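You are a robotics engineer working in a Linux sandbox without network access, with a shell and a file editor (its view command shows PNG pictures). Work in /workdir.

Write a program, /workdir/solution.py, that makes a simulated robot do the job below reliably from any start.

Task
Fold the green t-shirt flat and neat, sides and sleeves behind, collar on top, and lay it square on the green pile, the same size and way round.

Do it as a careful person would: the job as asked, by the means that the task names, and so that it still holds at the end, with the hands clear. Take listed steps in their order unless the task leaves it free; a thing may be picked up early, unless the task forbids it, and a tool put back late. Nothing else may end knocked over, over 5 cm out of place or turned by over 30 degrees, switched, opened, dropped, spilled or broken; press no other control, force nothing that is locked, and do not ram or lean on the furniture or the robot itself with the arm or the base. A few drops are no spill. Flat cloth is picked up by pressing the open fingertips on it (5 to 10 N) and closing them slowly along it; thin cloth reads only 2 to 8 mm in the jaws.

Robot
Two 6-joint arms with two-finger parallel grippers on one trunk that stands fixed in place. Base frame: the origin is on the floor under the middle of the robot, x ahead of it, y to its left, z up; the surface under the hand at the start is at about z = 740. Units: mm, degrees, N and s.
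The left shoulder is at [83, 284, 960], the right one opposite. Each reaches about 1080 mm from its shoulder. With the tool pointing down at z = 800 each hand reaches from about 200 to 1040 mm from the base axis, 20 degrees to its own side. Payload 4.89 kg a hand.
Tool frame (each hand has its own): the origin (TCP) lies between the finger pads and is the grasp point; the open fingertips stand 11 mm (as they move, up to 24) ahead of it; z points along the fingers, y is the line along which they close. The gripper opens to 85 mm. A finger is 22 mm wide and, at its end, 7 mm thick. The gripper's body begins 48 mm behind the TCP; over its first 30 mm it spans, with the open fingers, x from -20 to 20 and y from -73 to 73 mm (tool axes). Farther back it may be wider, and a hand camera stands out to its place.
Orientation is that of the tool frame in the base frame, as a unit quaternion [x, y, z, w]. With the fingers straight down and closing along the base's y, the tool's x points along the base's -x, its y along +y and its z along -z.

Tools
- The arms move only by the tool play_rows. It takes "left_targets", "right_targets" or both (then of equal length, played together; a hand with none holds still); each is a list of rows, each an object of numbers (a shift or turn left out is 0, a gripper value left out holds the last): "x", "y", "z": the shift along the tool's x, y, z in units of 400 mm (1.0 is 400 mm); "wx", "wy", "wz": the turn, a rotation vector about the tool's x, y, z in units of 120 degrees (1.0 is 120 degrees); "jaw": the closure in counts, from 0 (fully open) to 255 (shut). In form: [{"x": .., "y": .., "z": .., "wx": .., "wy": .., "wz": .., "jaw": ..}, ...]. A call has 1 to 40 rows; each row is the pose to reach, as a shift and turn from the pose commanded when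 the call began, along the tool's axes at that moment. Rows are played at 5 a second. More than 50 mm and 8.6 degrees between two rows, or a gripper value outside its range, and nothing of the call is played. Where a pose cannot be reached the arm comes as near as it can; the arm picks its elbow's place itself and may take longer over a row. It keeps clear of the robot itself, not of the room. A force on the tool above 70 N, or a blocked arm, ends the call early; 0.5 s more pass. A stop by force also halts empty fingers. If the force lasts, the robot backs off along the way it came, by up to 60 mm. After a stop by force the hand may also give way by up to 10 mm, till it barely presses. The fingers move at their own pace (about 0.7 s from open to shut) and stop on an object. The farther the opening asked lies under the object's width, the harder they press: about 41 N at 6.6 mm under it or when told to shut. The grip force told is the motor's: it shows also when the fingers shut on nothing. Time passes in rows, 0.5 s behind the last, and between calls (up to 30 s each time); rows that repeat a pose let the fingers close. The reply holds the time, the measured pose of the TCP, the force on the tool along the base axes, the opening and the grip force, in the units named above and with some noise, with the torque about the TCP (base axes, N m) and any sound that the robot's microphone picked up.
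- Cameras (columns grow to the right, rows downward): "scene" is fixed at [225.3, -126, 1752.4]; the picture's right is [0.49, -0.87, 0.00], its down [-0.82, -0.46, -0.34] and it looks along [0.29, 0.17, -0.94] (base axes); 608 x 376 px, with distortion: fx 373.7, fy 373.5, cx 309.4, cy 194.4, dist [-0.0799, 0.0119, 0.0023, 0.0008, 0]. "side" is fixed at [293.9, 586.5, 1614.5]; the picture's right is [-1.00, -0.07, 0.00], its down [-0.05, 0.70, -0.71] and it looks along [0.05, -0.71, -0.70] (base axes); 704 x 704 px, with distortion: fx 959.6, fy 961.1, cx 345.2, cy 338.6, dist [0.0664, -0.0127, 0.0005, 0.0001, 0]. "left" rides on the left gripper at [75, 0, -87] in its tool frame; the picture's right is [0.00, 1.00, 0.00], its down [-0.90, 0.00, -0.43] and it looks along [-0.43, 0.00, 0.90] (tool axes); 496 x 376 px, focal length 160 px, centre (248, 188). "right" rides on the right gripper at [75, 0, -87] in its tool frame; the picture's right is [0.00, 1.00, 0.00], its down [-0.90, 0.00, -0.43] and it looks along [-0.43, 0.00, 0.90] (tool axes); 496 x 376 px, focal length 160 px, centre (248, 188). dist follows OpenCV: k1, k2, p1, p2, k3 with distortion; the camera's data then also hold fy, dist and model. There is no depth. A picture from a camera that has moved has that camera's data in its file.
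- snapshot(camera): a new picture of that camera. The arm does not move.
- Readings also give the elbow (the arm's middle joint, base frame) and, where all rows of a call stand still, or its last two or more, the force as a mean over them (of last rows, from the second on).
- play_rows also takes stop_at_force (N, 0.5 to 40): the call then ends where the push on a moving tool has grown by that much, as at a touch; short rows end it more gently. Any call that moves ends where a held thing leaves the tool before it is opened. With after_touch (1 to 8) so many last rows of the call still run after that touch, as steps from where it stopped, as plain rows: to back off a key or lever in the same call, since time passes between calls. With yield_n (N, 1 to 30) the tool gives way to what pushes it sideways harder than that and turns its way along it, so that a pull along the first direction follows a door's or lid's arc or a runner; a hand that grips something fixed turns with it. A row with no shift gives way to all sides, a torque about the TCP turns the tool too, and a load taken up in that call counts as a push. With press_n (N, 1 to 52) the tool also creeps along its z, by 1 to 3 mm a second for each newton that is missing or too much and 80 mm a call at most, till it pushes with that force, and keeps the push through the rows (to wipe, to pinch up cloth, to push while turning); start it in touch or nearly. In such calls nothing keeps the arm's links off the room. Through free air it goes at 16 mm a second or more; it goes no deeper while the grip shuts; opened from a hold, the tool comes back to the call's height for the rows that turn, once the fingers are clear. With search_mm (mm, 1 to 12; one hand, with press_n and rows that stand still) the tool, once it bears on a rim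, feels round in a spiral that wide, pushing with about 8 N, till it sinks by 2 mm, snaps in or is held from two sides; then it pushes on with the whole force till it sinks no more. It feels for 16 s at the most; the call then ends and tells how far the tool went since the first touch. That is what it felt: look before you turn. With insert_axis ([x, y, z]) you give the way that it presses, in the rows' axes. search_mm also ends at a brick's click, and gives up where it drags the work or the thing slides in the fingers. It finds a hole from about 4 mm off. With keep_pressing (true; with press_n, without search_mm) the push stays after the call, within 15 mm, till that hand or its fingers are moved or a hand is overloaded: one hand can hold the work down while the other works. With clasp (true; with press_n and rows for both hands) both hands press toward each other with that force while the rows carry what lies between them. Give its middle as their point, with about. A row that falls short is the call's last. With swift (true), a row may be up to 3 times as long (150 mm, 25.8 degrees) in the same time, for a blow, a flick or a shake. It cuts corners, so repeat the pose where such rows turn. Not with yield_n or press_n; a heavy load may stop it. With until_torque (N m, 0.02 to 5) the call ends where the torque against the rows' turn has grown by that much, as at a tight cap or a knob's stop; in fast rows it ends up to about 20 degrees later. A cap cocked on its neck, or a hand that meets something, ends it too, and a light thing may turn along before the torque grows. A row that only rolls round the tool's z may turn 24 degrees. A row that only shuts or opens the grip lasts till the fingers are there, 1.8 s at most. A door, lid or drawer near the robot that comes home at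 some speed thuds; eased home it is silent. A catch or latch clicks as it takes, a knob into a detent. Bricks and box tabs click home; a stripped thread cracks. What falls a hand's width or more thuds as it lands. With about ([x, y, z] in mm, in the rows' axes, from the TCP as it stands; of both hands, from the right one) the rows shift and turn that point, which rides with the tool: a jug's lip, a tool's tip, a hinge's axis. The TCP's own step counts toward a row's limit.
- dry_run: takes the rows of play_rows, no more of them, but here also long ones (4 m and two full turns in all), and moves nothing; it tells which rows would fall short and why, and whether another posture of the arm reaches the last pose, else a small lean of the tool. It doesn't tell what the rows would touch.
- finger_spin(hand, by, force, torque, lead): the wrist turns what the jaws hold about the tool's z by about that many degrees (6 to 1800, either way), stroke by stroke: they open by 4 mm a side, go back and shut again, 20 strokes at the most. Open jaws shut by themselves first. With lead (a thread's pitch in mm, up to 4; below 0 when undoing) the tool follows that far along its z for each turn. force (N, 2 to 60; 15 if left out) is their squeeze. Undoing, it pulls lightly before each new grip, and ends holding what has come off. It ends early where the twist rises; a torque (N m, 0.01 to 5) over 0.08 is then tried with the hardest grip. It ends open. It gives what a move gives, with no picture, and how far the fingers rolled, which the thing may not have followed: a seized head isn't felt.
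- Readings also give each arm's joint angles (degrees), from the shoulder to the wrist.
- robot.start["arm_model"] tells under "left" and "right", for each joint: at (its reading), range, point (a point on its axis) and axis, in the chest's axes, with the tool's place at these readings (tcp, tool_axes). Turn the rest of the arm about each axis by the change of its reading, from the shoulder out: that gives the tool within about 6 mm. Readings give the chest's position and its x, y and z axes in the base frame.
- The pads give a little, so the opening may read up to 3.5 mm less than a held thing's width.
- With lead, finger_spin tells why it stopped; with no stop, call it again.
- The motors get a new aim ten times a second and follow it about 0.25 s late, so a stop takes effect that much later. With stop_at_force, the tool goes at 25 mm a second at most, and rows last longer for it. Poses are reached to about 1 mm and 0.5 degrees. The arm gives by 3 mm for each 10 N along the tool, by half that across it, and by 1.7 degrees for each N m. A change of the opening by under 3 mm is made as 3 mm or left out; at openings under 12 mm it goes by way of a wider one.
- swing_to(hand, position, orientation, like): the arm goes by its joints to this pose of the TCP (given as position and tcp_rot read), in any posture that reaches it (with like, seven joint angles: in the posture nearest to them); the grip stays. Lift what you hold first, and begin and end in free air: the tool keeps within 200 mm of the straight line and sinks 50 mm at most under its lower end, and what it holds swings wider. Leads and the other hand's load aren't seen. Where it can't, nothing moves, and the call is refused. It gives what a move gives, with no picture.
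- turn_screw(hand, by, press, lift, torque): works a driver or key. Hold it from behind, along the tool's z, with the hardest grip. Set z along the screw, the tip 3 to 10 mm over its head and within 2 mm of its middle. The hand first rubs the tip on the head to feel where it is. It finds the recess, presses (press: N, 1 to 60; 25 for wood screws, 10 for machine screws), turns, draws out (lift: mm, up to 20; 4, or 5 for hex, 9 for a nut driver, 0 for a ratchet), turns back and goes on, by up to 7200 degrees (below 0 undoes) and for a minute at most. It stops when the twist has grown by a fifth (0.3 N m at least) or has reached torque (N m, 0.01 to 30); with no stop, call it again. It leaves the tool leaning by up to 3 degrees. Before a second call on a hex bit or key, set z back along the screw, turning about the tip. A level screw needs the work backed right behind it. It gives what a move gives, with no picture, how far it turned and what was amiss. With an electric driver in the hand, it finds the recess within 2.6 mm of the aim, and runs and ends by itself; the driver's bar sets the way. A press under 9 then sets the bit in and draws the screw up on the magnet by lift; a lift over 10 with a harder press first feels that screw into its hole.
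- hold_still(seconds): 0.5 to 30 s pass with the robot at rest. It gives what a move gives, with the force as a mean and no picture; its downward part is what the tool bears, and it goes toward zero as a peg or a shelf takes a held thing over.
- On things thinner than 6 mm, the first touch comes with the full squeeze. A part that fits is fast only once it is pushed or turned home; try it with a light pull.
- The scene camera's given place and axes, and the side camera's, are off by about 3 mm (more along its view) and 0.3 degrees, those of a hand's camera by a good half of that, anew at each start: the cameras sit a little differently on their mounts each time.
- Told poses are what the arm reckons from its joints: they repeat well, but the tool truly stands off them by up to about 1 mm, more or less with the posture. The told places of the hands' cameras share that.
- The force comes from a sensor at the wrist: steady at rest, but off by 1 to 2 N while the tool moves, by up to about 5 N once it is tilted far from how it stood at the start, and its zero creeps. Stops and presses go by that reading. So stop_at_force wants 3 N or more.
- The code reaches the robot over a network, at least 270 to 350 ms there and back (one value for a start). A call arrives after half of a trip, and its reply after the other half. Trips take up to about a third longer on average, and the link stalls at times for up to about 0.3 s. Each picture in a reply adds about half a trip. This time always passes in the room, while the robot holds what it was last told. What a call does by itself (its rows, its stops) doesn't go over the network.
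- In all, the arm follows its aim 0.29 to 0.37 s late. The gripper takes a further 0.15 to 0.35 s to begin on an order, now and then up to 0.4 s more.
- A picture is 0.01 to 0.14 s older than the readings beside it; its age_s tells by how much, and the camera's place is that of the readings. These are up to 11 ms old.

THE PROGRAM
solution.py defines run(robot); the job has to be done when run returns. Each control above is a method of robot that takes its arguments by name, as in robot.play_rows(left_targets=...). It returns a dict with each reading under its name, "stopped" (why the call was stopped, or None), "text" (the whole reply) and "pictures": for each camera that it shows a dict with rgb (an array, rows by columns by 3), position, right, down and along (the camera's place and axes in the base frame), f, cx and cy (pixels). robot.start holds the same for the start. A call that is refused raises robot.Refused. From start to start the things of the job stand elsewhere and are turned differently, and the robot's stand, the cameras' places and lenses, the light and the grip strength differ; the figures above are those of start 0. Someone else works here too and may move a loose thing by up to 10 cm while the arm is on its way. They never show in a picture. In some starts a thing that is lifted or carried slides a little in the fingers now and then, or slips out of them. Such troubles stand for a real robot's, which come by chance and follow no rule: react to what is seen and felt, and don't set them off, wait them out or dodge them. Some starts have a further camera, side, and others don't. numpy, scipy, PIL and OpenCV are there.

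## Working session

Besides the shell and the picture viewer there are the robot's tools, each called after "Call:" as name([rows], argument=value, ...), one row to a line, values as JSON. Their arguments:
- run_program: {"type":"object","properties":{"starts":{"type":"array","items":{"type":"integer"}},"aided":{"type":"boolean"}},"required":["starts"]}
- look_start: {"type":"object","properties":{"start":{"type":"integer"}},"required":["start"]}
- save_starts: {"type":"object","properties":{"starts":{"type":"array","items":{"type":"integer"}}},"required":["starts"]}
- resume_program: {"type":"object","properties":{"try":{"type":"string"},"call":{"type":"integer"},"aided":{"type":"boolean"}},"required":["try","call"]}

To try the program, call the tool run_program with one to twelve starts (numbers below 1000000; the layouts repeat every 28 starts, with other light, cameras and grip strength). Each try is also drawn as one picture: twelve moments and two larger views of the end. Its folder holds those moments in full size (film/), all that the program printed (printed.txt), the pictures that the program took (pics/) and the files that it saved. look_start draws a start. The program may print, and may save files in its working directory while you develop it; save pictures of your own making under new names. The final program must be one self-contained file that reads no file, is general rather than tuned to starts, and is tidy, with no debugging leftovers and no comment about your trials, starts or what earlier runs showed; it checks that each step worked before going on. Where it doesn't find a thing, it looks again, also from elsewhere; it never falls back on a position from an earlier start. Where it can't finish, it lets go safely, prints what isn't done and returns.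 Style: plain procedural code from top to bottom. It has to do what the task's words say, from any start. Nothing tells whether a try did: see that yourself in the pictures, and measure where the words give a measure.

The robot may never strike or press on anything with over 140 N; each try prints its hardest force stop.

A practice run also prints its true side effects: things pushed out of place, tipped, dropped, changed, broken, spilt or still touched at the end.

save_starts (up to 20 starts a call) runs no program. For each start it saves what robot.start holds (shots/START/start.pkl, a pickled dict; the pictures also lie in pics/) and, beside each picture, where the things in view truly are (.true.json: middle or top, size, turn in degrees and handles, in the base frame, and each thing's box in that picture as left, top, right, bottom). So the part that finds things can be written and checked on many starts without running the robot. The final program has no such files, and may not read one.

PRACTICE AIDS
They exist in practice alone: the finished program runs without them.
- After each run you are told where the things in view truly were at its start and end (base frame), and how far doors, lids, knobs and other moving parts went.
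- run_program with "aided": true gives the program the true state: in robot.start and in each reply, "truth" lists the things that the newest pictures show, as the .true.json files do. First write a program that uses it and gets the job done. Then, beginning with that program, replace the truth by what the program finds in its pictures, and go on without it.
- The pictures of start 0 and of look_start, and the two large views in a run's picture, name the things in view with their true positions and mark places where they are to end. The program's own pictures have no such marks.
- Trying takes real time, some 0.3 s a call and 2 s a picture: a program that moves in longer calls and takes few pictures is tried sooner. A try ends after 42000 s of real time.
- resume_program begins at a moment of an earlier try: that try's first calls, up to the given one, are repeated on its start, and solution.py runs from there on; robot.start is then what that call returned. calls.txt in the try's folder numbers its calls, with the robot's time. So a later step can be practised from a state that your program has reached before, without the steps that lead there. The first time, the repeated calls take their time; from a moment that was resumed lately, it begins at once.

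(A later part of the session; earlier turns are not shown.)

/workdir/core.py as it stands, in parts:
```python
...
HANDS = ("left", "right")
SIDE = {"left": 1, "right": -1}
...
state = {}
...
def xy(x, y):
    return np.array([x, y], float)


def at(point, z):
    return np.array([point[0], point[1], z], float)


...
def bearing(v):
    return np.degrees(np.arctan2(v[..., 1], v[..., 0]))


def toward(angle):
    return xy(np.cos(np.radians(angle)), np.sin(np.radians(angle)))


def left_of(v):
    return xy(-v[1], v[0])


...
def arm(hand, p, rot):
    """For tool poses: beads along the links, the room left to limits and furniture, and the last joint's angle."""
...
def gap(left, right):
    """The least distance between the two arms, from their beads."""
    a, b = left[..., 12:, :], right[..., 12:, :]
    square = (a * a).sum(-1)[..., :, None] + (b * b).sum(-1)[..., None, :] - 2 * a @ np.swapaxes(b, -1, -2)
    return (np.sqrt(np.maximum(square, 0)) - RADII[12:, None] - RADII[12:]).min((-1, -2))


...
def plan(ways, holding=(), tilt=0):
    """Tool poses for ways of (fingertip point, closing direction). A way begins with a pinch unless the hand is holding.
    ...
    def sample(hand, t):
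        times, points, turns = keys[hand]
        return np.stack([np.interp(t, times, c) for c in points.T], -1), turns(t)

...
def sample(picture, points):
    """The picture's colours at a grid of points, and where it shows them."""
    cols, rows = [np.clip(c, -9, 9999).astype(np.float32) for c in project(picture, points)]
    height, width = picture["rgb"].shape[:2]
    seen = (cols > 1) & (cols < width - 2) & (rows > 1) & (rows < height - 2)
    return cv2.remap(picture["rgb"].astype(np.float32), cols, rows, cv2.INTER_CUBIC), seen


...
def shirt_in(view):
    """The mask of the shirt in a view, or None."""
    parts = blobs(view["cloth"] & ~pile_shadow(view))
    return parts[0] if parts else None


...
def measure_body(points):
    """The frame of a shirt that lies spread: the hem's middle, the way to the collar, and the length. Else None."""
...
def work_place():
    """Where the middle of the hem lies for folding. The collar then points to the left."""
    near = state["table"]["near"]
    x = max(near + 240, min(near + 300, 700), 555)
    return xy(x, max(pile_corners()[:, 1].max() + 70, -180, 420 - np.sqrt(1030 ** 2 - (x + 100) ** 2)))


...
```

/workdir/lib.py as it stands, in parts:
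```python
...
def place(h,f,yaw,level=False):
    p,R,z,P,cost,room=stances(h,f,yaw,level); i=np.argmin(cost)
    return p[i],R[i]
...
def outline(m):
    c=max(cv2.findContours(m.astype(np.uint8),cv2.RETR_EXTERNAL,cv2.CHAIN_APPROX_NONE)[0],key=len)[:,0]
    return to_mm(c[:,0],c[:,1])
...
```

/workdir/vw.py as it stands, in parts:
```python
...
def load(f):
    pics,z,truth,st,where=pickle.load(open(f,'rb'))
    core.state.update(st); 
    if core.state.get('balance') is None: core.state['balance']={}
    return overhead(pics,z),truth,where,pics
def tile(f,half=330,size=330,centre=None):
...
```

```bash
cd /workdir && cat mock.py; cat tables.json | head -c 1500; python3 - <<'EOF'
import json,glob
for k in range(28):
    f=glob.glob(f'/workdir/shots/{k}/pics/*scene.true.json')[0]
    t=json.load(open(f)); t=t if isinstance(t,list) else t.get('things',t)
    p=[x for x in t if x['name'].startswith('folded')]
    if p: print(k,{a:b for a,b in p[-1].items() if a not in('name','box')})
EOF
```

```text
"""Kinematic stand-in for the robot: catches programming errors before a slow run. The table shows recorded views."""
import pickle, sys, os, json, numpy as np, cv2
from scipy.spatial.transform import Rotation as Rot
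sys.path.insert(0,'/workdir')
import solution as s
class Robot:
    class Refused(Exception): pass
    def __init__(me,k):
        me.start=pickle.load(open(f'/workdir/shots/{k}/start.pkl','rb'))
        f=[f for f in os.listdir(f'/workdir/shots/{k}/pics') if 'scene' in f and 'true' in f][0]
        me.truth=json.load(open(f'/workdir/shots/{k}/pics/'+f))['things']; me.start['truth']=me.truth
        me.pose={h:(np.array(me.start[h+'_position']),Rot.from_quat(me.start[h+'_tcp_rot'])) for h in ('left','right')}; me.t=0
        me.cam={}; me.open={'left':85.,'right':85.}; me.stage=0
        for h in me.pose:
            pic=me.start['pictures'][h]; p,R=me.pose[h]
            me.cam[h]={k:R.inv().apply(np.array(pic[k])-(p if k=='position' else 0)) for k in ('position','right','down','along')}
        me.pile=[t for t in me.truth if t['name'].startswith('folded')][0]; me.heap=np.array(me.truth[0]['centre'][:2])
        me.near=({0:188,1:182,2:290,3:346,4:336,5:530,6:588,7:288,8:192,9:244,11:394,15:244,23:338,13:536,12:490}.get(k%28,me.heap[0]-215),me.heap[1]+600)
    def world(me):
        im=np.zeros((660,1000,3),np.float32)+[120,118,115]; near,left=me.near; G=s.GRID
        im[(G[...,0]>near)&(G[...,0]<near+700)&(G[...,1]<left)&(G[...,1]>left-1400)]=s.WOOD; im=np.ascontiguousarray(im,np.float32)
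        def poly(pts,o,a,c=(55,88,62)):
            u=s.toward(a); cv2.fillPoly(im,[(s.to_pixels(np.array([o+p[0]*u+p[1]*s.left_of(u) for p in pts]))*16).astype(np.int32)],c,shift=4)
        box=lambda a,b,w:[(a,-w),(b,-w),(b,w),(a,w)]
        def packet(o,a): poly(box(-122,122,107),o,a); poly([(-40,-25),(30,0),(-40,25)],o,a,(230,160,50)); poly(box(-70,-48,36),o,a,(220,220,215))
        packet(np.array(me.pile['centre'][:2]),me.pile['yaw']+90); me.flat=im.copy()
        im[:]=0
        half=[(0,172),(290,172),(290,215),(400,272),(445,175),(470,55),(455,0)]; full=half+[(u,-v) for u,v in half[::-1]]
        st=me.stage
        if st==0: poly([(-90,0),(-60,-90),(20,-110),(100,-30),(60,60),(0,150),(-40,60)],me.heap,0)
        else:
            H=s.work_place()
            if me.open['left']<10 and st==1: poly([(100,-60),(100,60),(500,40),(500,-40)],np.array([max(near+200,520),max(H[1],-200)]),90)
            elif st==1: poly([(0,-270),(0,270),(-20,270),(-330,-100)] if me.apex else box(-330,0,168),np.array([min(max(near+15,370)+460,975),H[1]+260]),0)
            elif st==2 and me.apex: poly(box(-330,0,168),np.array([min(max(near+15,370)+460,975),H[1]+260]),0)
            else:
                st-=me.apex
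                if st==2: poly(full,H,90)
                if st==3: poly([(u,max(v,-107)) for u,v in full],H,90)
                if st==4: poly([(u,np.clip(v,-107,107)) for u,v in full],H,90)
                if st==5: poly([(max(u,225),np.clip(v,-107,107)) for u,v in full],H,90)
        return im
    apex=0
    def reply(me):
        r=dict(stopped=None,text='',time=round(me.t,1),pictures={})
        for h,(p,R) in me.pose.items():
            r[h+'_position']=np.round(p,1).tolist(); r[h+'_tcp_rot']=R.as_quat().tolist(); r[h+'_ft_force']=[0,0,0]; r[h+'_opening']=me.open[h]; r[h+'_ft_torque']=[0,0,0]
        return r
    def play_rows(me,left_targets=None,right_targets=None,swift=False,**kw):
        if left_targets and right_targets: assert len(left_targets)==len(right_targets)
        for h,t in (('left',left_targets),('right',right_targets)):
            if not t: continue
            if 'stop_at_force' in kw: t=t[:max(1,len(t)//2)]
            assert 1<=len(t)<=40; p0,R0=me.pose[h]; p,R=p0,R0; n=len(t)
            for q in t:
                p1=p0+R0.apply(np.array([q.get(k,0) for k in 'xyz'])*400); R1=R0*Rot.from_rotvec(np.radians(np.array([q.get('w'+k,0) for k in 'xyz'])*120))
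                m=3 if swift else 1
                assert np.linalg.norm(p1-p)<=50*m and np.degrees((R.inv()*R1).magnitude())<=8.6*m,(np.linalg.norm(p1-p),np.degrees((R.inv()*R1).magnitude()))
                assert 0<=q.get('jaw',0)<=255
                if 'jaw' in q:
                    if h=='left' and q['jaw']==255 and me.open[h]>10: me.stage+=1
                    me.open[h]=3. if q['jaw']==255 else 30.
                p,R=p1,R1
            me.pose[h]=(p,R)
        me.t+=n*.2+.8; return me.reply()
    def hold_still(me,seconds): me.t+=seconds; return me.reply()
    def snapshot(me,camera):
        pic=dict(me.start['pictures'][camera])
        if camera in me.pose:
            p,R=me.pose[camera]
            for k,v in me.cam[camera].items(): pic[k]=(R.apply(v)+(p if k=='position' else 0)).tolist()
            H,W=pic['rgb'].shape[:2]; v,u=np.mgrid[0:H,0:W]; shirt=me.world()
            d=np.array(pic['along'])+((u-pic['cx'])/pic['f'])[...,None]*np.array(pic['right'])+((v-pic['cy'])/pic['f'])[...,None]*np.array(pic['down'])
            def at(im,z):
                P=np.array(pic['position'])+d*((z-pic['position'][2])/np.minimum(d[...,2],-1e-3))[...,None]; q=s.to_pixels(P[...,:2]).astype(np.float32)
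                return cv2.remap(im,q[...,0],q[...,1],cv2.INTER_NEAREST)
            base=me.flat.copy(); pm=~((base==s.WOOD).all(-1)|(base[...,0]==120)); pile=base*pm[...,None]; base[pm]=s.WOOD
            out=at(base,740)
            for im,z in ((shirt,744),(pile.astype(np.float32),781)):
                o=at(im,z); out=np.where(o.sum(-1,keepdims=True)>0,o,out)
            pic['rgb']=cv2.GaussianBlur(out,(0,0),.6).astype(np.uint8)
        return dict(stopped=None,text='',pictures={camera:pic},truth=me.truth)
if __name__=='__main__':
    k=int(sys.argv[1]); os.makedirs(f'/tmp/m_start{k}',exist_ok=True); os.chdir(f'/tmp/m_start{k}')
    r=Robot(k); r.apex=int(sys.argv[2]) if len(sys.argv)>2 else 0; s.run(r)
{"0": [238.0, 644.0], "1": [366.0, 508.0], "2": [296.0, 566.0], "3": [388.0, 190.0], "4": [338.0, 496.0], "5": [386.0, 576.0], "6": [582.0, 596.0], "7": [290.0, 496.0], "8": [344.0, 684.0], "9": [270.0, 602.0], "10": [334.0, 480.0], "11": [388.0, 660.0], "12": [486.0, 746.0], "13": [536.0, 576.0], "14": [334.0, 706.0], "15": [246.0, 804.0], "16": [242.0, 512.0], "17": [192.0, 550.0], "18": [408.0, 706.0], "19": [318.0, 448.0], "20": [440.0, 388.0], "21": [240.0, 598.0], "22": [342.0, 386.0], "23": [336.0, 172.0], "24": [362.0, 472.0], "25": [488.0, 312.0], "26": [190.0, 644.0], "27": [338.0, 244.0]}0 {'centre': [481.0, -367.0, 750.0], 'size': [215.0, 244.0, 21.0], 'yaw': -117.0, 'tilt': 0, 'foot_top_z': [738.0, 762.0]}
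1 {'centre': [430.0, -358.0, 750.0], 'size': [215.0, 244.0, 21.0], 'yaw': -78.0, 'tilt': 0, 'foot_top_z': [738.0, 762.0]}
2 {'centre': [612.0, -275.0, 750.0], 'size': [215.0, 244.0, 21.0], 'yaw': -108.0, 'tilt': 0, 'foot_top_z': [738.0, 762.0]}
3 {'centre': [623.0, -556.0, 750.0], 'size': [215.0, 244.0, 21.0], 'yaw': -81.0, 'tilt': 0, 'foot_top_z': [738.0, 762.0]}
4 {'centre': [589.0, -392.0, 750.0], 'size': [215.0, 244.0, 21.0], 'yaw': -85.0, 'tilt': 0, 'foot_top_z': [738.0, 762.0]}
5 {'centre': [732.0, -299.0, 750.0], 'size': [215.0, 244.0, 21.0], 'yaw': -92.0, 'tilt': 0, 'foot_top_z': [738.0, 762.0]}
6 {'centre': [903.0, -259.0, 750.0], 'size': [215.0, 244.0, 21.0], 'yaw': -97.0, 'tilt': 0, 'foot_top_z': [738.0, 762.0]}
7 {'centre': [579.0, -391.0, 750.0], 'size': [215.0, 244.0, 21.0], 'yaw': -110.0, 'tilt': 0, 'foot_top_z': [738.0, 762.0]}
8 {'centre': [478.0, -265.0, 750.0], 'size': [215.0, 244.0, 21.0], 'yaw': -115.0, 'tilt': 0, 'foot_top_z': [738.0, 762.0]}
9 {'centre': [454.0, -406.0, 750.0], 'size': [215.0, 244.0, 21.0], 'yaw': -95.0, 'tilt': 0, 'foot_top_z': [738.0, 762.0]}
10 {'centre': [662.0, -419.0, 750.0], 'size': [215.0, 244.0, 21.0], 'yaw': -65.0, 'tilt': 0, 'foot_top_z': [738.0, 762.0]}
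11 {'centre': [643.0, -241.0, 750.0], 'size': [215.0, 244.0, 21.0], 'yaw': -108.0, 'tilt': 0, 'foot_top_z': [738.0, 762.0]}
12 {'centre': [694.0, -292.0, 750.0], 'size': [215.0, 244.0, 21.0], 'yaw': -111.0, 'tilt': 0, 'foot_top_z': [738.0, 762.0]}
13 {'centre': [773.0, -316.0, 750.0], 'size': [215.0, 244.0, 21.0], 'yaw': -110.0, 'tilt': 0, 'foot_top_z': [738.0, 762.0]}
14 {'centre': [643.0, -232.0, 750.0], 'size': [215.0, 244.0, 21.0], 'yaw': -74.0, 'tilt': 0, 'foot_top_z': [738.0, 762.0]}
15 {'centre': [503.0, -122.0, 750.0], 'size': [215.0, 244.0, 21.0], 'yaw': -77.0, 'tilt': 0, 'foot_top_z': [738.0, 762.0]}
16 {'centre': [568.0, -285.0, 750.0], 'size': [215.0, 244.0, 21.0], 'yaw': -61.0, 'tilt': 0, 'foot_top_z': [738.0, 762.0]}
17 {'centre': [418.0, -396.0, 750.0], 'size': [215.0, 244.0, 21.0], 'yaw': -70.0, 'tilt': 0, 'foot_top_z': [738.0, 762.0]}
18 {'centre': [487.0, -267.0, 750.0], 'size': [215.0, 244.0, 21.0], 'yaw': -84.0, 'tilt': 0, 'foot_top_z': [738.0, 762.0]}
19 {'centre': [436.0, -370.0, 750.0], 'size': [215.0, 244.0, 21.0], 'yaw': -74.0, 'tilt': 0, 'foot_top_z': [738.0, 762.0]}
20 {'centre': [646.0, -481.0, 750.0], 'size': [215.0, 244.0, 21.0], 'yaw': -67.0, 'tilt': 0, 'foot_top_z': [738.0, 762.0]}
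21 {'centre': [453.0, -399.0, 750.0], 'size': [215.0, 244.0, 21.0], 'yaw': -101.0, 'tilt': 0, 'foot_top_z': [738.0, 762.0]}
22 {'centre': [599.0, -458.0, 750.0], 'size': [215.0, 244.0, 21.0], 'yaw': -114.0, 'tilt': 0, 'foot_top_z': [738.0, 762.0]}
23 {'centre': [584.0, -606.0, 750.0], 'size': [215.0, 244.0, 21.0], 'yaw': -73.0, 'tilt': 0, 'foot_top_z': [738.0, 762.0]}
24 {'centre': [542.0, -442.0, 750.0], 'size': [215.0, 244.0, 21.0], 'yaw': -75.0, 'tilt': 0, 'foot_top_z': [738.0, 762.0]}
25 {'centre': [761.0, -383.0, 750.0], 'size': [215.0, 244.0, 21.0], 'yaw': -86.0, 'tilt': 0, 'foot_top_z': [738.0, 762.0]}
26 {'centre': [526.0, -397.0, 750.0], 'size': [215.0, 244.0, 21.0], 'yaw': -87.0, 'tilt': 0, 'foot_top_z': [738.0, 762.0]}
27 {'centre': [638.0, -456.0, 750.0], 'size': [215.0, 244.0, 21.0], 'yaw': -98.0, 'tilt': 0, 'foot_top_z': [738.0, 762.0]}
```

```bash
cd /workdir && cat > hm.py <<'EOF'
import sys, pickle, cv2, numpy as np, core
from core import *
def heights(pics, centre, half=170, z0=735, z1=850, win=4.0):
    g=np.arange(half,-half-1,-2.0); P=np.stack(np.meshgrid(g,g,indexing='ij'),-1)+centre
    pp=[]
    for p in pics:
        a=np.log(p['rgb'].astype(np.float32).sum(-1)+10); a=cv2.GaussianBlur(a,(0,0),.6)-cv2.GaussianBlur(a,(0,0),3); a/=np.sqrt(cv2.GaussianBlur(a*a,(0,0),4))+1e-3
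        pp.append(dict(p,rgb=a))
    zs=np.arange(z0,z1,1.0); C=[]
    for z in zs:
        S=[sample(p,np.dstack([P,np.full(P.shape[:2],z)]).astype(np.float32)) for p in pp]
        c=0;n=0
        for i in range(len(S)):
            for j in range(i):
                w=S[i][1]&S[j][1]; c=c+S[i][0]*S[j][0]*w; n=n+w
        C.append(cv2.GaussianBlur((c/np.maximum(n,1)).astype(np.float32),(0,0),win))
    C=gaussian_filter1d(np.array(C),1.5,axis=0); H=cv2.medianBlur(zs[C.argmax(0)].astype(np.float32),5)
    im=0;n=0
    for p in pics:
        s,w=sample(p,np.dstack([P,H]).astype(np.float32)); im=im+s*w[...,None]; n=n+w
    return H,C.max(0),im/np.maximum(n,1)[...,None],P
if __name__=='__main__':
    out=[]
    for k in (0,1,2,3):
        a=pickle.load(open(f'runs/007_start{k}/v04.pkl','rb')); 
        b=pickle.load(open(f'runs/007_start{k}/v06.pkl','rb'))
        print([ (p['name'],np.round(p['position'])) for p in a[0]+b[0]])
EOF
python3 hm.py
```

```text
[('right', array([ 479., -368., 1110.])), ('left', array([ 398.,  206., 1162.])), ('right', array([ 396., -171., 1164.]))]
[('right', array([ 424., -361., 1110.])), ('left', array([ 359.,  108., 1164.])), ('right', array([ 363., -270., 1164.]))]
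[('right', array([ 610., -267., 1110.])), ('left', array([ 550.,  235., 1164.])), ('right', array([ 550., -141., 1164.]))]
[('right', array([ 619., -562., 1110.])), ('left', array([ 586.,  107., 1164.])), ('right', array([ 585., -268., 1164.]))]
```

```bash
cd /workdir && cat > t7.py <<'EOF'
from vw import *
np.set_printoptions(precision=0,suppress=True)
for k in (0,2,4,8,1,3,7,11):
    fs=sorted(glob.glob(f'runs/007_start{k}/v*.pkl'))[-5:-1]
    view,truth,_,_=load(fs[0]); body=measure_body(outline(shirt_in(view))); o,a=body['origin'],body['ahead']
    print(k,'ABC'[k%3],'len %.0f w %.0f'%(body['length'],body['width']))
    for f in fs:
        view,truth,_,_=load(f); P=outline(shirt_in(view)); u,v=(P-o)@a,(P-o)@left_of(a); t=[x for x in truth if x['name']=='green t-shirt'][0]
        T=np.array(t['own_corners']+[t['neck']]); tu,tv=(T[:,:2]-o)@a,(T[:,:2]-o)@left_of(a)
        def side(s): return np.array([ (v*s)[abs(u-c)<8].max() if (abs(u-c)<8).any() else 0 for c in (20,80,160,240,300,360,410,440)])
        print('   u',np.array([u.min(),u.max()]),'far',side(-1),'near',side(1),' '.join('(%d,%d,%d)'%q for q in zip(tu,tv,T[:,2]-740)))
EOF
python3 t7.py; python3 vw.py c 4 270 450 runs/007_start0/v09.pkl runs/007_start0/v1[012].pkl  runs/007_start4/v09.pkl runs/007_start4/v1[012].pkl runs/007_start8/v09.pkl runs/007_start8/v1[012].pkl
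```

```text
0 A len 476 w 329
   u [-16. 481.] far [180. 173. 162. 154. 162. 185. 201. 156.] near [146. 159. 171. 175. 177. 158. 137. 113.] (22,-182,9) (7,119,12) (277,159,1) (417,-143,18) (474,11,3)
   u [-18. 478.] far [ 94.  93.  98. 103. 107. 109. 108. 107.] near [135. 148. 160. 162. 173. 150. 132. 102.] (22,-57,18) (5,110,13) (276,159,1) (417,-8,8) (469,1,2)
   u [-19. 475.] far [ 82.  89.  95. 102. 103. 102. 100.  97.] near [120. 117. 110. 109. 100. 114. 109.  98.] (21,-51,18) (-4,104,16) (281,84,27) (412,1,8) (466,11,2)
   u [260. 524.] far [  0.   0.   0.   0. 101. 105. 102.  97.] near [  0.   0.   0.   0. 107. 110. 113. 114.] (506,-49,2) (525,115,7) (307,69,27) (401,0,6) (455,9,2)
2 C len 469 w 351
   u [-10. 475.] far [183. 179. 172. 171. 180. 200. 195. 145.] near [171. 175. 177. 174. 214. 199. 171. 119.] (9,-176,8) (-11,154,2) (317,153,1) (405,-155,10) (464,9,2)
   u [-15. 472.] far [104. 107. 111. 114. 113. 112. 112. 109.] near [164. 169. 173. 169. 214. 198. 169. 115.] (5,-24,6) (-16,150,2) (317,153,1) (402,-23,6) (462,6,2)
   u [-19. 472.] far [ 99. 103. 110. 113. 113. 112. 110. 109.] near [113. 117. 116. 110. 104. 100.  97.  89.] (2,-19,6) (-14,74,15) (339,83,11) (402,-21,6) (462,8,2)
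   u [239. 500.] far [  0.   0.   0. 104. 109. 110. 110. 107.] near [  0.   0.   0.  69. 111. 106.  99.  92.] (491,-30,6) (502,78,3) (332,83,10) (393,-23,6) (454,4,2)
4 B len 453 w 349
   u [-10. 458.] far [181. 177. 171. 158. 173. 200. 168. 105.] near [168. 174. 177. 205. 185. 168. 126.  79.] (44,-179,27) (-1,154,9) (254,173,1) (392,-163,15) (448,16,2)
   u [-15. 455.] far [ 96. 100. 101. 102. 105. 110. 106.  96.] near [158. 165. 171. 205. 184. 166. 121.  75.] (23,-12,21) (-3,144,9) (252,173,1) (384,10,13) (444,11,2)
   u [-21. 453.] far [ 87.  92.  96.  99. 104. 108. 104.  90.] near [114. 116. 114. 109. 121. 109.  97.  75.] (21,-1,22) (-1,56,16) (313,110,22) (379,13,11) (441,15,2)
   u [242. 506.] far [  0.   0.   0.  68. 102. 107. 105.  91.] near [  0.   0.   0. 100. 115. 105. 101.  96.] (488,-7,12) (486,60,10) (318,106,11) (373,10,6) (433,11,2)
8 C len 451 w 343
   u [-11. 456.] far [192. 178. 166. 153. 198. 221. 133.  93.] near [165. 169. 175. 203. 229. 175. 124.  72.] (35,-191,15) (7,151,25) (325,222,2) (354,-224,8) (450,13,2)
   u [-24. 456.] far [102. 103. 100.  97. 103. 107. 109.  89.] near [154. 161. 170. 200. 228. 174. 124.  72.] (50,-36,39) (-12,140,22) (325,223,2) (353,-3,16) (450,13,2)
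   u [-28. 456.] far [ 96.  99.  98.  96. 103. 107. 109.  89.] near [120. 123. 124. 119. 115. 118. 106.  69.] (50,-28,38) (-19,75,24) (323,17,10) (353,-3,16) (450,13,2)
   u [225. 470.] far [  0.   0.   0.  98.  99. 108. 110.  73.] near [  0.   0.   0. 123. 118. 118. 101. 102.] (455,-22,9) (471,81,6) (315,12,7) (346,-3,13) (442,11,2)
1 B len 477 w 349
   u [ -8. 483.] far [171. 178. 173. 169. 215. 257. 234. 175.] near [171. 173. 179. 178. 233. 221. 170. 129.] (45,-172,24) (5,145,16) (325,225,1) (391,-260,5) (471,7,2)
   u [-10. 476.] far [86. 86. 81. 76. 75. 74. 72. 71.] near [163. 166. 173. 172. 232. 219. 167. 120.] (46,-36,42) (7,138,12) (325,225,1) (379,33,32) (466,0,2)
   u [ -7. 474.] far [90. 88. 81. 75. 72. 70. 68. 67.] near [77. 66. 77. 77. 77. 74. 72. 70.] (33,-18,37) (11,57,15) (331,-4,28) (374,21,12) (462,6,2)
   u [257. 512.] far [ 0.  0.  0.  0. 85. 83. 85. 85.] near [ 0.  0.  0.  0. 81. 79. 75. 79.] (481,-11,24) (493,63,21) (334,-7,24) (367,21,12) (456,11,1)
3 A len 458 w 344
   u [-11. 464.] far [189. 176. 171. 165. 177. 198. 190. 124.] near [167. 171. 175. 179. 240. 196. 149.  93.] (25,-178,17) (6,150,16) (300,209,1) (400,-146,16) (451,8,2)
   u [ -7. 461.] far [70. 70. 69. 68. 65. 64. 64. 64.] near [160. 163. 168. 171. 236. 191. 142.  80.] (27,-41,34) (10,146,15) (299,209,1) (392,28,30) (448,0,2)
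   u [-17. 450.] far [71. 68. 65. 59. 55. 56. 56. 54.] near [89. 76. 79. 76. 72. 69. 68. 61.] (19,-41,33) (-7,68,21) (283,-24,32) (381,32,29) (436,10,2)
   u [246. 504.] far [  0.   0.   0. -34.  69.  67.  69.  77.] near [ 0.  0.  0. 68. 81. 85. 82. 89.] (502,-40,2) (500,69,13) (295,-29,30) (376,34,19) (426,11,2)
7 B len 448 w 351
   u [-11. 450.] far [187. 179. 172. 164. 226. 255. 164.  97.] near [166. 173. 180. 227. 230. 196. 139.  69.] (36,-183,21) (5,145,19) (298,223,1) (363,-249,9) (447,9,2)
   u [-40. 451.] far [55. 67. 69. 72. 72. 73. 71. 65.] near [164. 171. 178. 226. 230. 195. 135.  67.] (44,-54,41) (-24,139,16) (298,223,1) (355,19,26) (446,8,2)
   u [-42. 448.] far [58. 68. 69. 70. 69. 70. 67. 59.] near [91. 90. 88. 83. 79. 76. 74. 64.] (43,-54,42) (-21,56,37) (271,-11,13) (349,12,10) (440,14,2)
   u [223. 480.] far [ 0.  0.  0. 68. 71. 67. 65. 58.] near [ 0.  0.  0. 90. 93. 97. 97. 92.] (411,27,4) (487,59,3) (278,-9,12) (351,12,9) (440,14,2)
11 C len 459 w 346
   u [ -9. 463.] far [190. 174. 171. 165. 186. 215. 185. 117.] near [168. 171. 177. 197. 173. 154. 116.  87.] (36,-188,14) (4,153,25) (245,144,1) (398,-188,18) (453,20,2)
   u [-10. 459.] far [ 63.  76.  88.  96. 102. 110. 113. 107.] near [165. 169. 175. 196. 173. 153. 114.  77.] (62,-51,33) (0,152,26) (245,144,1) (380,24,24) (447,13,2)
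   u [-33. 457.] far [ 67.  78.  88.  97. 102. 109. 112. 101.] near [86. 97. 96. 89. 84. 81. 84. 69.] (61,-54,33) (-1,63,39) (227,34,18) (378,26,23) (444,16,2)
   u [243. 485.] far [  0.   0.   0.  40.  98. 106. 109.  86.] near [ 0.  0.  0. 79. 94. 90. 86. 86.] (481,-1,2) (483,76,13) (265,37,31) (378,26,16) (440,14,2)
```

View /workdir/pics/c.png

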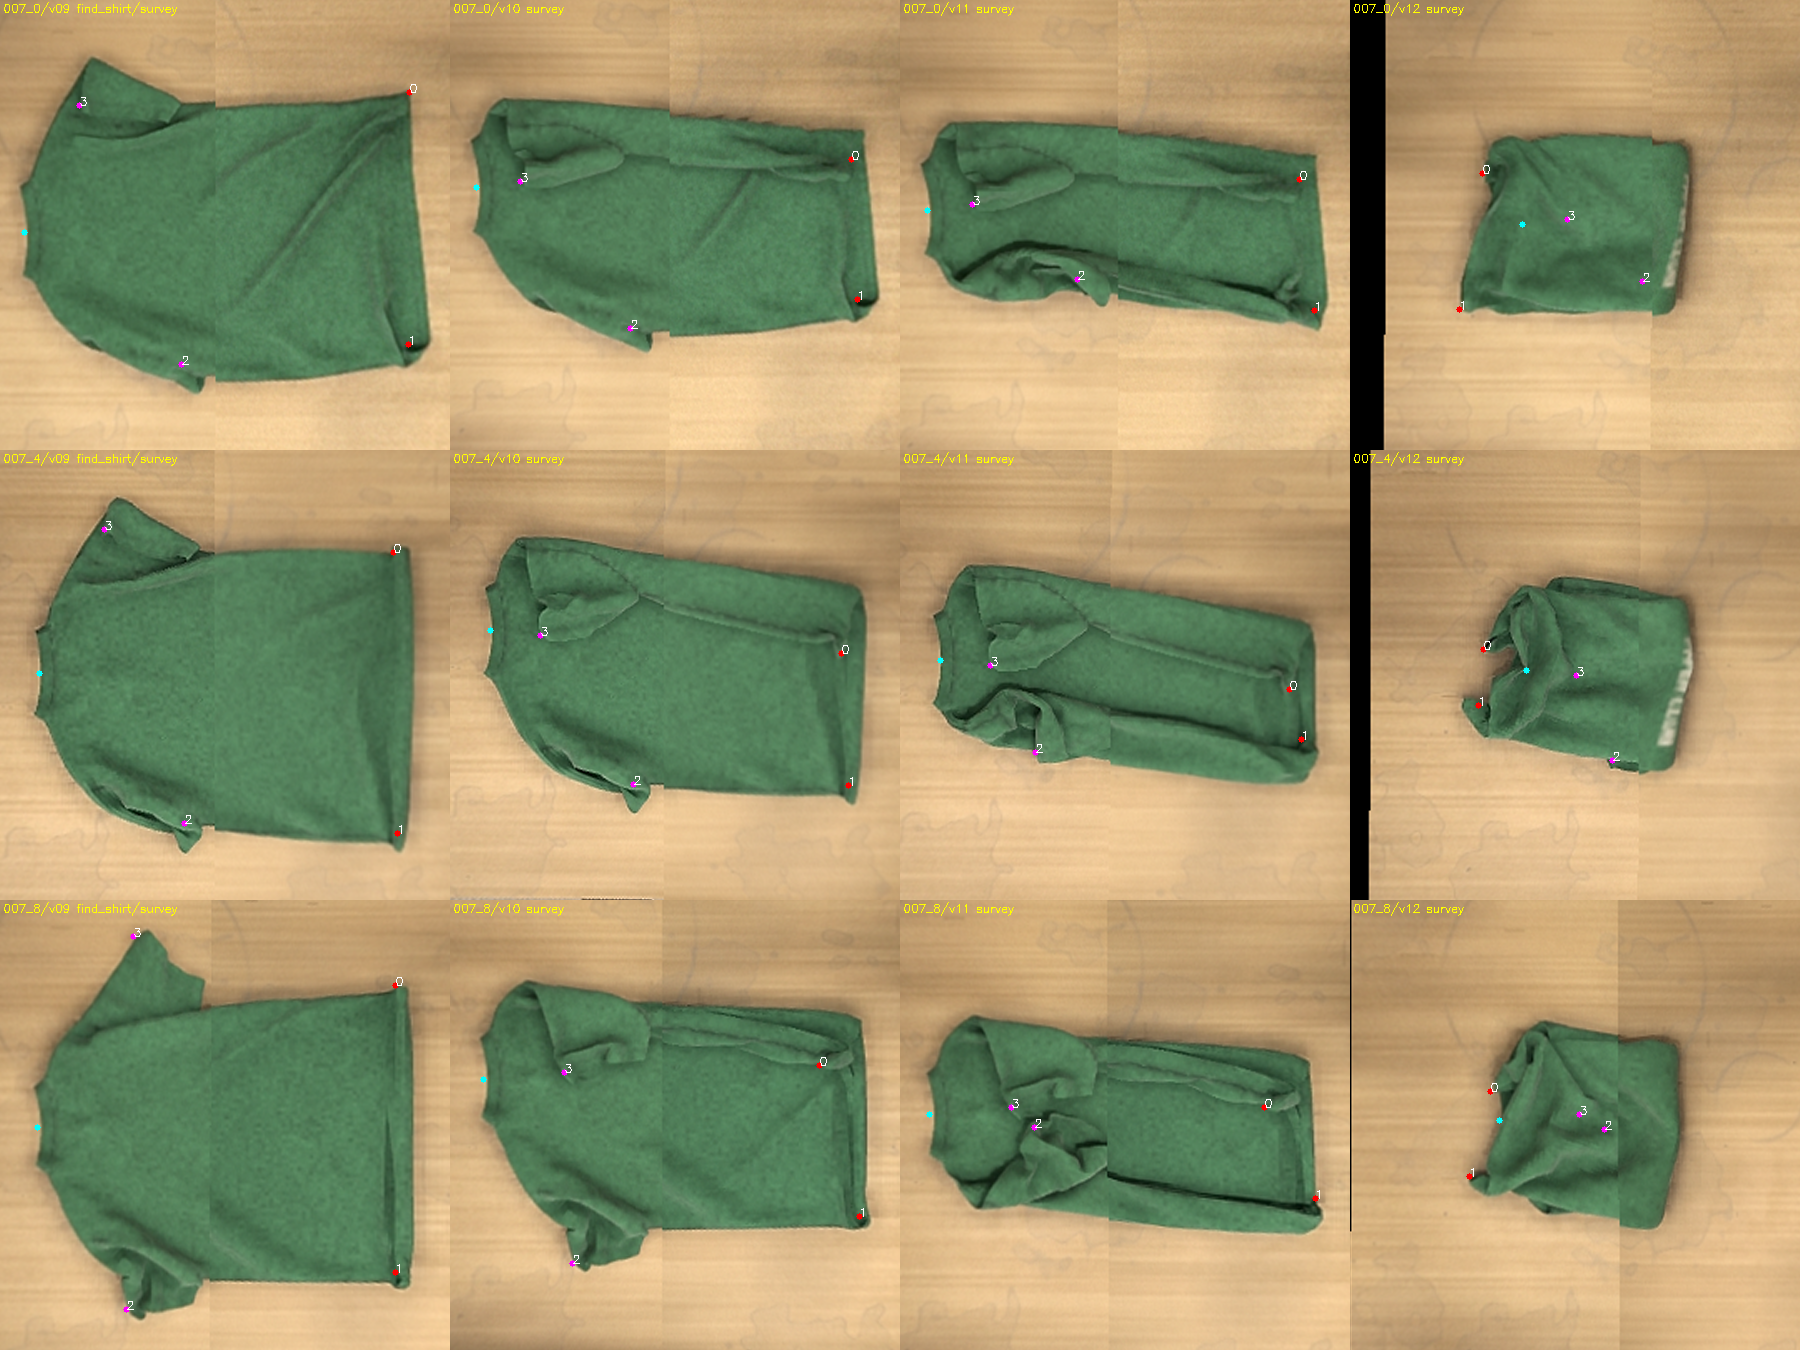

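```bash
cd /workdir && cat > lay.py <<'EOF'
import json,glob,pickle,numpy as np,core
from core import *
NEAR={0:188,1:182,2:290,3:346,4:336,5:530,6:588,7:288,8:192,9:244,11:394,15:244,23:338,13:536,12:490}
def setup(k):
    t=json.load(open(glob.glob(f'/workdir/shots/{k}/pics/*scene.true.json')[0]))['things']
    p=[x for x in t if x['name'].startswith('folded')][0]; heap=np.array(t[0]['centre'][:2])
    near=NEAR.get(k,max(185,heap[0]-215))
    state['table']=dict(near=near,far=near+700,left=heap[1]+600,right=heap[1]-800)
    state['pile']=dict(centre=np.array(p['centre'][:2]),ahead=toward(p['yaw']+90),length=244,width=215,top=781)
    return heap
def report(poses):
    L,R=[[arm(h,*q) for q in poses[h]] for h in HANDS]
    return 'roomL',[int(a[1][0]) for a in L],'roomR',[int(a[1][0]) for a in R],'gap',[int(gap(a[0],b[0])[0]) for a,b in zip(L,R)]
if __name__=='__main__':
    for k in range(28):
        setup(k); pile=state['pile']; a=pile['ahead']; g=bearing(a)+90; place=work_place()
        ways={h:[(at(place+xy(SIDE[h]*90,245),742),90)]+[(at(pile['centre']+a*u+SIDE[h]*90*left_of(a),781+z),g+90) for u,z in ((135,250),(30,140),(-106,22))] for h in HANDS}
        poses,c=plan(ways); print(k,state['table']['near'],place.round(),'%.0f'%c,*report(poses))
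    for k in (0,1,2,3,4,5,6,11,15,23,13):
        setup(k); place=work_place()
        for line in (0,15):
            ways={h:[(at(place+xy(SIDE[h]*160,0),742),90)]+[(at(place+xy(0,u)+SIDE[h]*160*toward(line*(z>300)),740+z),90) for u,z in ((570,490),(400,380),(250,200),(14,12))] for h in HANDS}
            poses,c=plan(ways); print(k,line,place.round(),'%.0f'%c,*report(poses))
EOF
python3 lay.py
```

```text
0 188 [ 555. -147.] 13 roomL [40, 25, 8, 101] roomR [40, 130, 126, 23] gap [32, 66, 33, 33]
1 182 [ 555. -152.] 5 roomL [16, 22, 94, 46] roomR [40, 130, 126, 24] gap [32, 66, 54, 31]
2 290 [590. -60.] 13 roomL [40, 31, 16, 101] roomR [39, 130, 129, 101] gap [41, 65, 33, 33]
3 346 [ 646. -180.] 39 roomL [16, -7, 21, 18] roomR [40, 88, 105, 75] gap [32, 142, 140, 108]
4 336 [ 636. -180.] 13 roomL [17, 2, 4, 60] roomR [40, 130, 130, 101] gap [32, 137, 97, 54]
5 530 [ 770. -111.] 17 roomL [20, 6, 6, 58] roomR [40, 20, 130, 101] gap [29, 91, 51, 33]
6 588 [828. -27.] 101 roomL [25, -63, 14, 25] roomR [26, 8, 3, 101] gap [39, 95, 94, 47]
7 288 [ 588. -175.] 16 roomL [19, 7, 15, 81] roomR [40, 130, 129, 101] gap [33, 122, 99, 87]
8 192 [555. -45.] 8 roomL [40, 31, 91, 101] roomR [39, 129, 128, 12] gap [41, 44, 33, 33]
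9 244 [ 555. -180.] 9 roomL [23, 0, 29, 98] roomR [40, 130, 130, 23] gap [35, 102, 72, 55]
10 416.0 [ 700. -180.] 14 roomL [13, 18, 3, 7] roomR [40, 67, 100, 71] gap [31, 129, 76, 38]
11 394 [694. -27.] 13 roomL [40, 2, 15, 101] roomR [39, 122, 130, 101] gap [39, 92, 33, 33]
12 490 [730. -75.] 19 roomL [40, 18, 4, 84] roomR [39, 88, 130, 101] gap [41, 83, 44, 33]
13 536 [ 776. -101.] 49 roomL [40, -20, 2, 13] roomR [39, 13, 130, 101] gap [42, 108, 62, 33]
14 375.0 [675. -20.] 7 roomL [40, 4, 68, 52] roomR [39, 75, 130, 101] gap [39, 47, 33, 33]
15 244 [555.  85.] 5 roomL [40, 110, 90, 59] roomR [39, 129, 129, 101] gap [39, 33, 33, 33]
16 191.0 [555. -52.] 6 roomL [8, 35, 97, 101] roomR [39, 79, 125, 94] gap [41, 62, 53, 32]
17 228.0 [ 555. -176.] 7 roomL [22, 20, 75, 40] roomR [40, 121, 94, 9] gap [34, 51, 32, 46]
18 212.0 [555. -72.] 5 roomL [40, 36, 81, 54] roomR [40, 130, 129, 38] gap [29, 33, 33, 33]
19 302.0 [ 602. -159.] 5 roomL [15, 18, 84, 49] roomR [40, 130, 115, 20] gap [31, 60, 46, 33]
20 452.0 [ 700. -180.] 20 roomL [13, 15, 28, 29] roomR [40, 77, 91, 60] gap [31, 139, 120, 84]
21 236.0 [ 555. -180.] 11 roomL [23, 11, 30, 101] roomR [40, 130, 126, 11] gap [35, 124, 78, 66]
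22 292.0 [ 592. -180.] 33 roomL [20, -5, 10, 10] roomR [40, 130, 130, 101] gap [34, 138, 113, 85]
23 338 [ 638. -180.] 34 roomL [17, -1, 6, 4] roomR [40, 89, 68, 32] gap [32, 142, 140, 128]
24 331.0 [ 631. -180.] 11 roomL [17, 9, 5, 55] roomR [40, 128, 109, 72] gap [32, 108, 58, 37]
25 466.0 [ 706. -180.] 25 roomL [12, 1, 4, 5] roomR [40, 25, 130, 101] gap [31, 136, 124, 85]
26 191.0 [ 555. -180.] 10 roomL [23, 5, 8, 88] roomR [40, 130, 130, 79] gap [35, 125, 67, 49]
27 391.0 [ 691. -180.] 24 roomL [13, 9, 18, 30] roomR [40, 105, 130, 101] gap [31, 139, 121, 85]
0 0 [ 555. -147.] 15 roomL [40, 36, 92, 107, 48] roomR [27, 31, 29, 98, 32] gap [116, 52, 42, 97, 116]
0 15 [ 555. -147.] 12 roomL [40, 39, 103, 107, 48] roomR [27, 25, 58, 98, 32] gap [116, 46, 77, 97, 116]
1 0 [ 555. -152.] 15 roomL [37, 36, 91, 101, 46] roomR [25, 34, 32, 97, 30] gap [116, 52, 44, 98, 116]
1 15 [ 555. -152.] 12 roomL [37, 39, 103, 101, 46] roomR [25, 28, 61, 97, 30] gap [116, 47, 79, 98, 116]
2 0 [590. -60.] 24 roomL [40, 6, 77, 130, 50] roomR [40, -1, 3, 107, 50] gap [116, 39, 42, 78, 116]
2 15 [590. -60.] 20 roomL [40, 24, 84, 130, 50] roomR [40, 14, 5, 107, 50] gap [116, 57, 57, 78, 116]
3 0 [ 646. -180.] 21 roomL [3, 71, 45, 43, 7] roomR [40, 19, 14, 130, 50] gap [71, 41, 62, 87, 137]
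3 15 [ 646. -180.] 17 roomL [3, 37, 24, 43, 7] roomR [8, 2, 41, 75, 9] gap [71, 61, 86, 87, 111]
4 0 [ 636. -180.] 21 roomL [11, 79, 53, 52, 15] roomR [40, 23, 19, 130, 50] gap [71, 43, 67, 89, 138]
4 15 [ 636. -180.] 17 roomL [11, 45, 32, 52, 15] roomR [9, 6, 45, 76, 10] gap [71, 62, 88, 89, 111]
5 0 [ 770. -111.] 46 roomL [7, 25, 4, 10, 13] roomR [40, 12, 9, 82, 50] gap [29, 38, 46, 85, 46]
5 15 [ 770. -111.] 40 roomL [7, 13, 34, 23, 13] roomR [40, 17, 35, 82, 50] gap [29, 46, 96, 53, 46]
6 0 [828. -27.] 143 roomL [0, 5, 17, 26, 2] roomR [40, -86, 29, 19, 50] gap [29, 26, 43, 41, 46]
6 15 [828. -27.] 109 roomL [0, 4, 23, 26, 2] roomR [40, -55, 21, 19, 50] gap [29, 65, 82, 41, 46]
11 0 [694. -27.] 60 roomL [11, 66, 98, 49, 1] roomR [40, -21, 21, 67, 50] gap [102, 35, 48, 35, 107]
11 15 [694. -27.] 35 roomL [11, 110, 31, 49, 1] roomR [40, 9, 14, 67, 50] gap [102, 40, 43, 35, 107]
15 0 [555.  85.] 110 roomL [40, 109, 106, 130, 50] roomR [40, -73, 25, 41, 50] gap [115, 44, 94, 38, 114]
15 15 [555.  85.] 72 roomL [40, 101, 106, 130, 50] roomR [40, -36, 28, 41, 50] gap [115, 29, 76, 38, 114]
23 0 [ 638. -180.] 21 roomL [9, 77, 52, 50, 14] roomR [40, 22, 18, 129, 50] gap [71, 42, 66, 89, 138]
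23 15 [ 638. -180.] 17 roomL [9, 43, 31, 50, 14] roomR [9, 6, 45, 76, 10] gap [71, 61, 88, 89, 111]
13 0 [ 776. -101.] 47 roomL [8, 19, 0, 8, 14] roomR [40, 0, 35, 70, 50] gap [37, 33, 39, 84, 43]
13 15 [ 776. -101.] 40 roomL [8, 7, 29, 21, 14] roomR [40, 5, 24, 70, 50] gap [37, 40, 95, 52, 43]
```

```bash
cd /workdir && for k in 0 1 2 3 4 5 6 7 8 9 10 11; do grep -h "^\[{'name'" runs/007_start$k/log.txt | cut -c35-130;  grep -h "^{'near" runs/007_start$k/log.txt | sed 's/array//g' | cut -c1-250; done | head -24; python3 vw.py c 4 150 400 runs/007_start[0-3]/v05.pkl
```

```text
'centre': [486.0, -365.0, 771.0], 'size': [215.0, 244.0, 21.0], 'yaw': -114.0, 'tilt': 0, 'foot_
{'near': 188.0, 'far': 902.0, 'left': 652.0, 'right': -756.0} {'centre': ([ 483.2 , -369.29]), 'ahead': ([ 0.9 , -0.43]), 'length': 227.71568873278983, 'width': 205.82184550825326, 'top': 774.0, 'flame': ([ 462.75, -353.43], dtype=float32)}
'centre': [428.0, -357.0, 771.0], 'size': [215.0, 244.0, 21.0], 'yaw': -75.0, 'tilt': 0, 'foot_t
{'near': 190.0, 'far': 908.0, 'left': 548.0, 'right': -856.0} {'centre': ([ 424.81, -362.11]), 'ahead': ([0.97, 0.23]), 'length': 224.90090183494814, 'width': 204.6473624291184, 'top': 777.0, 'flame': ([ 399.84, -362.77], dtype=float32)}
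'centre': [616.0, -265.0, 771.0], 'size': [215.0, 244.0, 21.0], 'yaw': -105.0, 'tilt': 0, 'foot_
{'near': 288.0, 'far': 1008.0, 'left': 648.0, 'right': -756.0} {'centre': ([ 611.8 , -267.53]), 'ahead': ([ 0.96, -0.29]), 'length': 226.04502922697583, 'width': 204.70657427303095, 'top': 778.0, 'flame': ([ 589.55, -254.81], dtype=float32)}
'centre': [620.0, -555.0, 771.0], 'size': [215.0, 244.0, 21.0], 'yaw': -79.0, 'tilt': 0, 'foot_t
{'near': 338.0, 'far': 1058.0, 'left': 502.0, 'right': -902.0} {'centre': ([ 619.98, -557.87]), 'ahead': ([0.98, 0.18]), 'length': 225.6224300575583, 'width': 204.9326357680177, 'top': 775.0, 'flame': ([ 594.07, -556.63], dtype=float32)}
'centre': [586.0, -389.0, 771.0], 'size': [215.0, 244.0, 21.0], 'yaw': -82.0, 'tilt': 0, 'foot_t
{'near': 342.0, 'far': 1060.0, 'left': 648.0, 'right': -758.0} {'centre': ([ 584.51, -394.13]), 'ahead': ([0.99, 0.11]), 'length': 226.95821842318514, 'width': 205.22611842083933, 'top': 778.0, 'flame': ([ 558.55, -391.53], dtype=float32)}
'centre': [734.0, -291.0, 771.0], 'size': [215.0, 244.0, 21.0], 'yaw': -89.0, 'tilt': 0, 'foot_t
{'near': 538.0, 'far': 1258.0, 'left': 598.0, 'right': -804.0} {'centre': ([ 729.46, -293.68]), 'ahead': ([ 1.  , -0.01]), 'length': 225.47001369823795, 'width': 205.36170774475357, 'top': 779.0, 'flame': ([ 703.97, -288.39], dtype=float32)}
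'centre': [906.0, -247.0, 771.0], 'size': [215.0, 244.0, 21.0], 'yaw': -95.0, 'tilt': 0, 'foot_t
{'near': 586.0, 'far': 1310.0, 'left': 750.0, 'right': -648.0} {'centre': ([ 900.2 , -246.74]), 'ahead': ([ 0.99, -0.11]), 'length': 227.69322342159418, 'width': 204.79663987361485, 'top': 774.0, 'flame': ([ 878.96, -239.06], dtype=float32)}
'centre': [583.0, -383.0, 771.0], 'size': [215.0, 244.0, 21.0], 'yaw': -107.0, 'tilt': 0, 'foot_
{'near': 286.0, 'far': 1004.0, 'left': 650.0, 'right': -756.0} {'centre': ([ 580.11, -388.  ]), 'ahead': ([ 0.95, -0.31]), 'length': 227.61683747666729, 'width': 205.59574650370826, 'top': 776.0, 'flame': ([ 557.6 , -374.69], dtype=float32)}
'centre': [483.0, -262.0, 771.0], 'size': [215.0, 244.0, 21.0], 'yaw': -113.0, 'tilt': 0, 'foot_
{'near': 190.0, 'far': 908.0, 'left': 748.0, 'right': -654.0} {'centre': ([ 477.07, -266.07]), 'ahead': ([ 0.92, -0.4 ]), 'length': 228.31565338024822, 'width': 206.38451770725965, 'top': 777.0, 'flame': ([ 455.84, -250.49], dtype=float32)}
'centre': [457.0, -395.0, 771.0], 'size': [215.0, 244.0, 21.0], 'yaw': -93.0, 'tilt': 0, 'foot_t
{'near': 242.0, 'far': 958.0, 'left': 596.0, 'right': -802.0} {'centre': ([ 455.37, -400.63]), 'ahead': ([ 1.  , -0.07]), 'length': 226.71421893165913, 'width': 205.52378699687193, 'top': 773.0, 'flame': ([ 430.26, -393.19], dtype=float32)}
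'centre': [659.0, -412.0, 771.0], 'size': [215.0, 244.0, 21.0], 'yaw': -62.0, 'tilt': 0, 'foot_t
{'near': 338.0, 'far': 1058.0, 'left': 598.0, 'right': -804.0} {'centre': ([ 656.14, -415.15]), 'ahead': ([0.89, 0.45]), 'length': 227.53705704197728, 'width': 207.19090217959223, 'top': 778.0, 'flame': ([ 631.08, -421.51], dtype=float32)}
'centre': [648.0, -232.0, 771.0], 'size': [215.0, 244.0, 21.0], 'yaw': -105.0, 'tilt': 0, 'foot_
{'near': 392.0, 'far': 1114.0, 'left': 698.0, 'right': -700.0} {'centre': ([ 645.3 , -233.23]), 'ahead': ([ 0.96, -0.29]), 'length': 227.40424669404155, 'width': 205.40816029123113, 'top': 775.0, 'flame': ([ 622.47, -220.51], dtype=float32)}
```

View /workdir/pics/c.png

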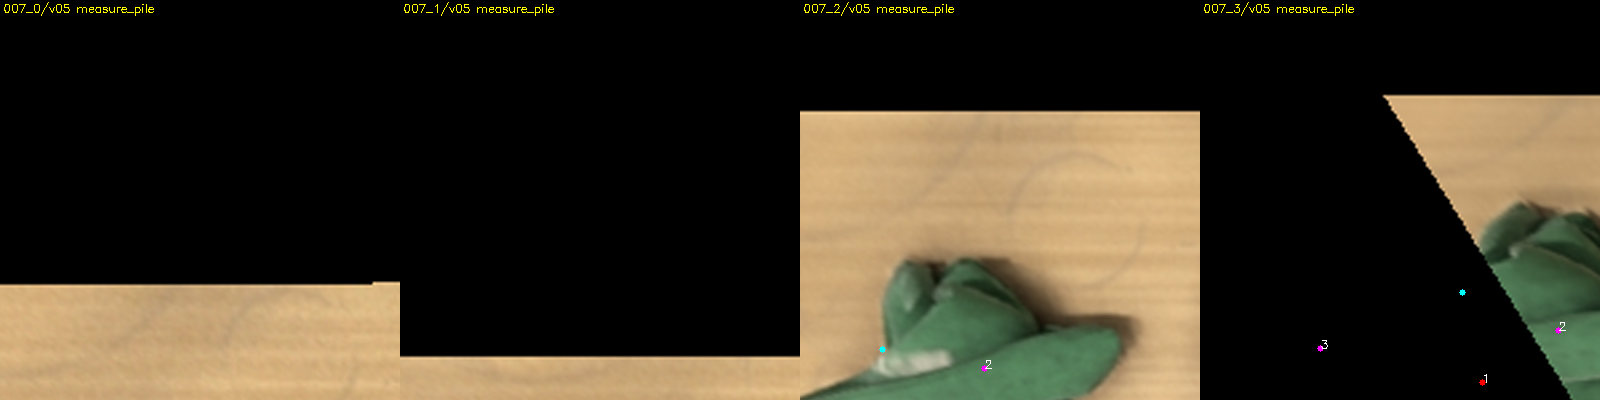

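```bash
cd /workdir && python3 - <<'EOF'
from vw import *
ims=[]
for k in (0,1,5,10):
    f=f'runs/007_start{k}/v05.pkl'; view,truth,_,_=load(f); t=[x for x in truth if x['name'].startswith('folded')]
    state['pile']=dict(centre=np.array(t[0]['centre'][:2]),ahead=toward(t[0]['yaw']+90),length=244,width=215,top=781)
    import vw; old=vw.load; vw.load=lambda f:(view,truth,'',None); ims.append(tile(f,165,450,state['pile']['centre'])); vw.load=old
cv2.imwrite('pics/c.png',np.hstack(ims))
EOF
```

```text
(no output)
```

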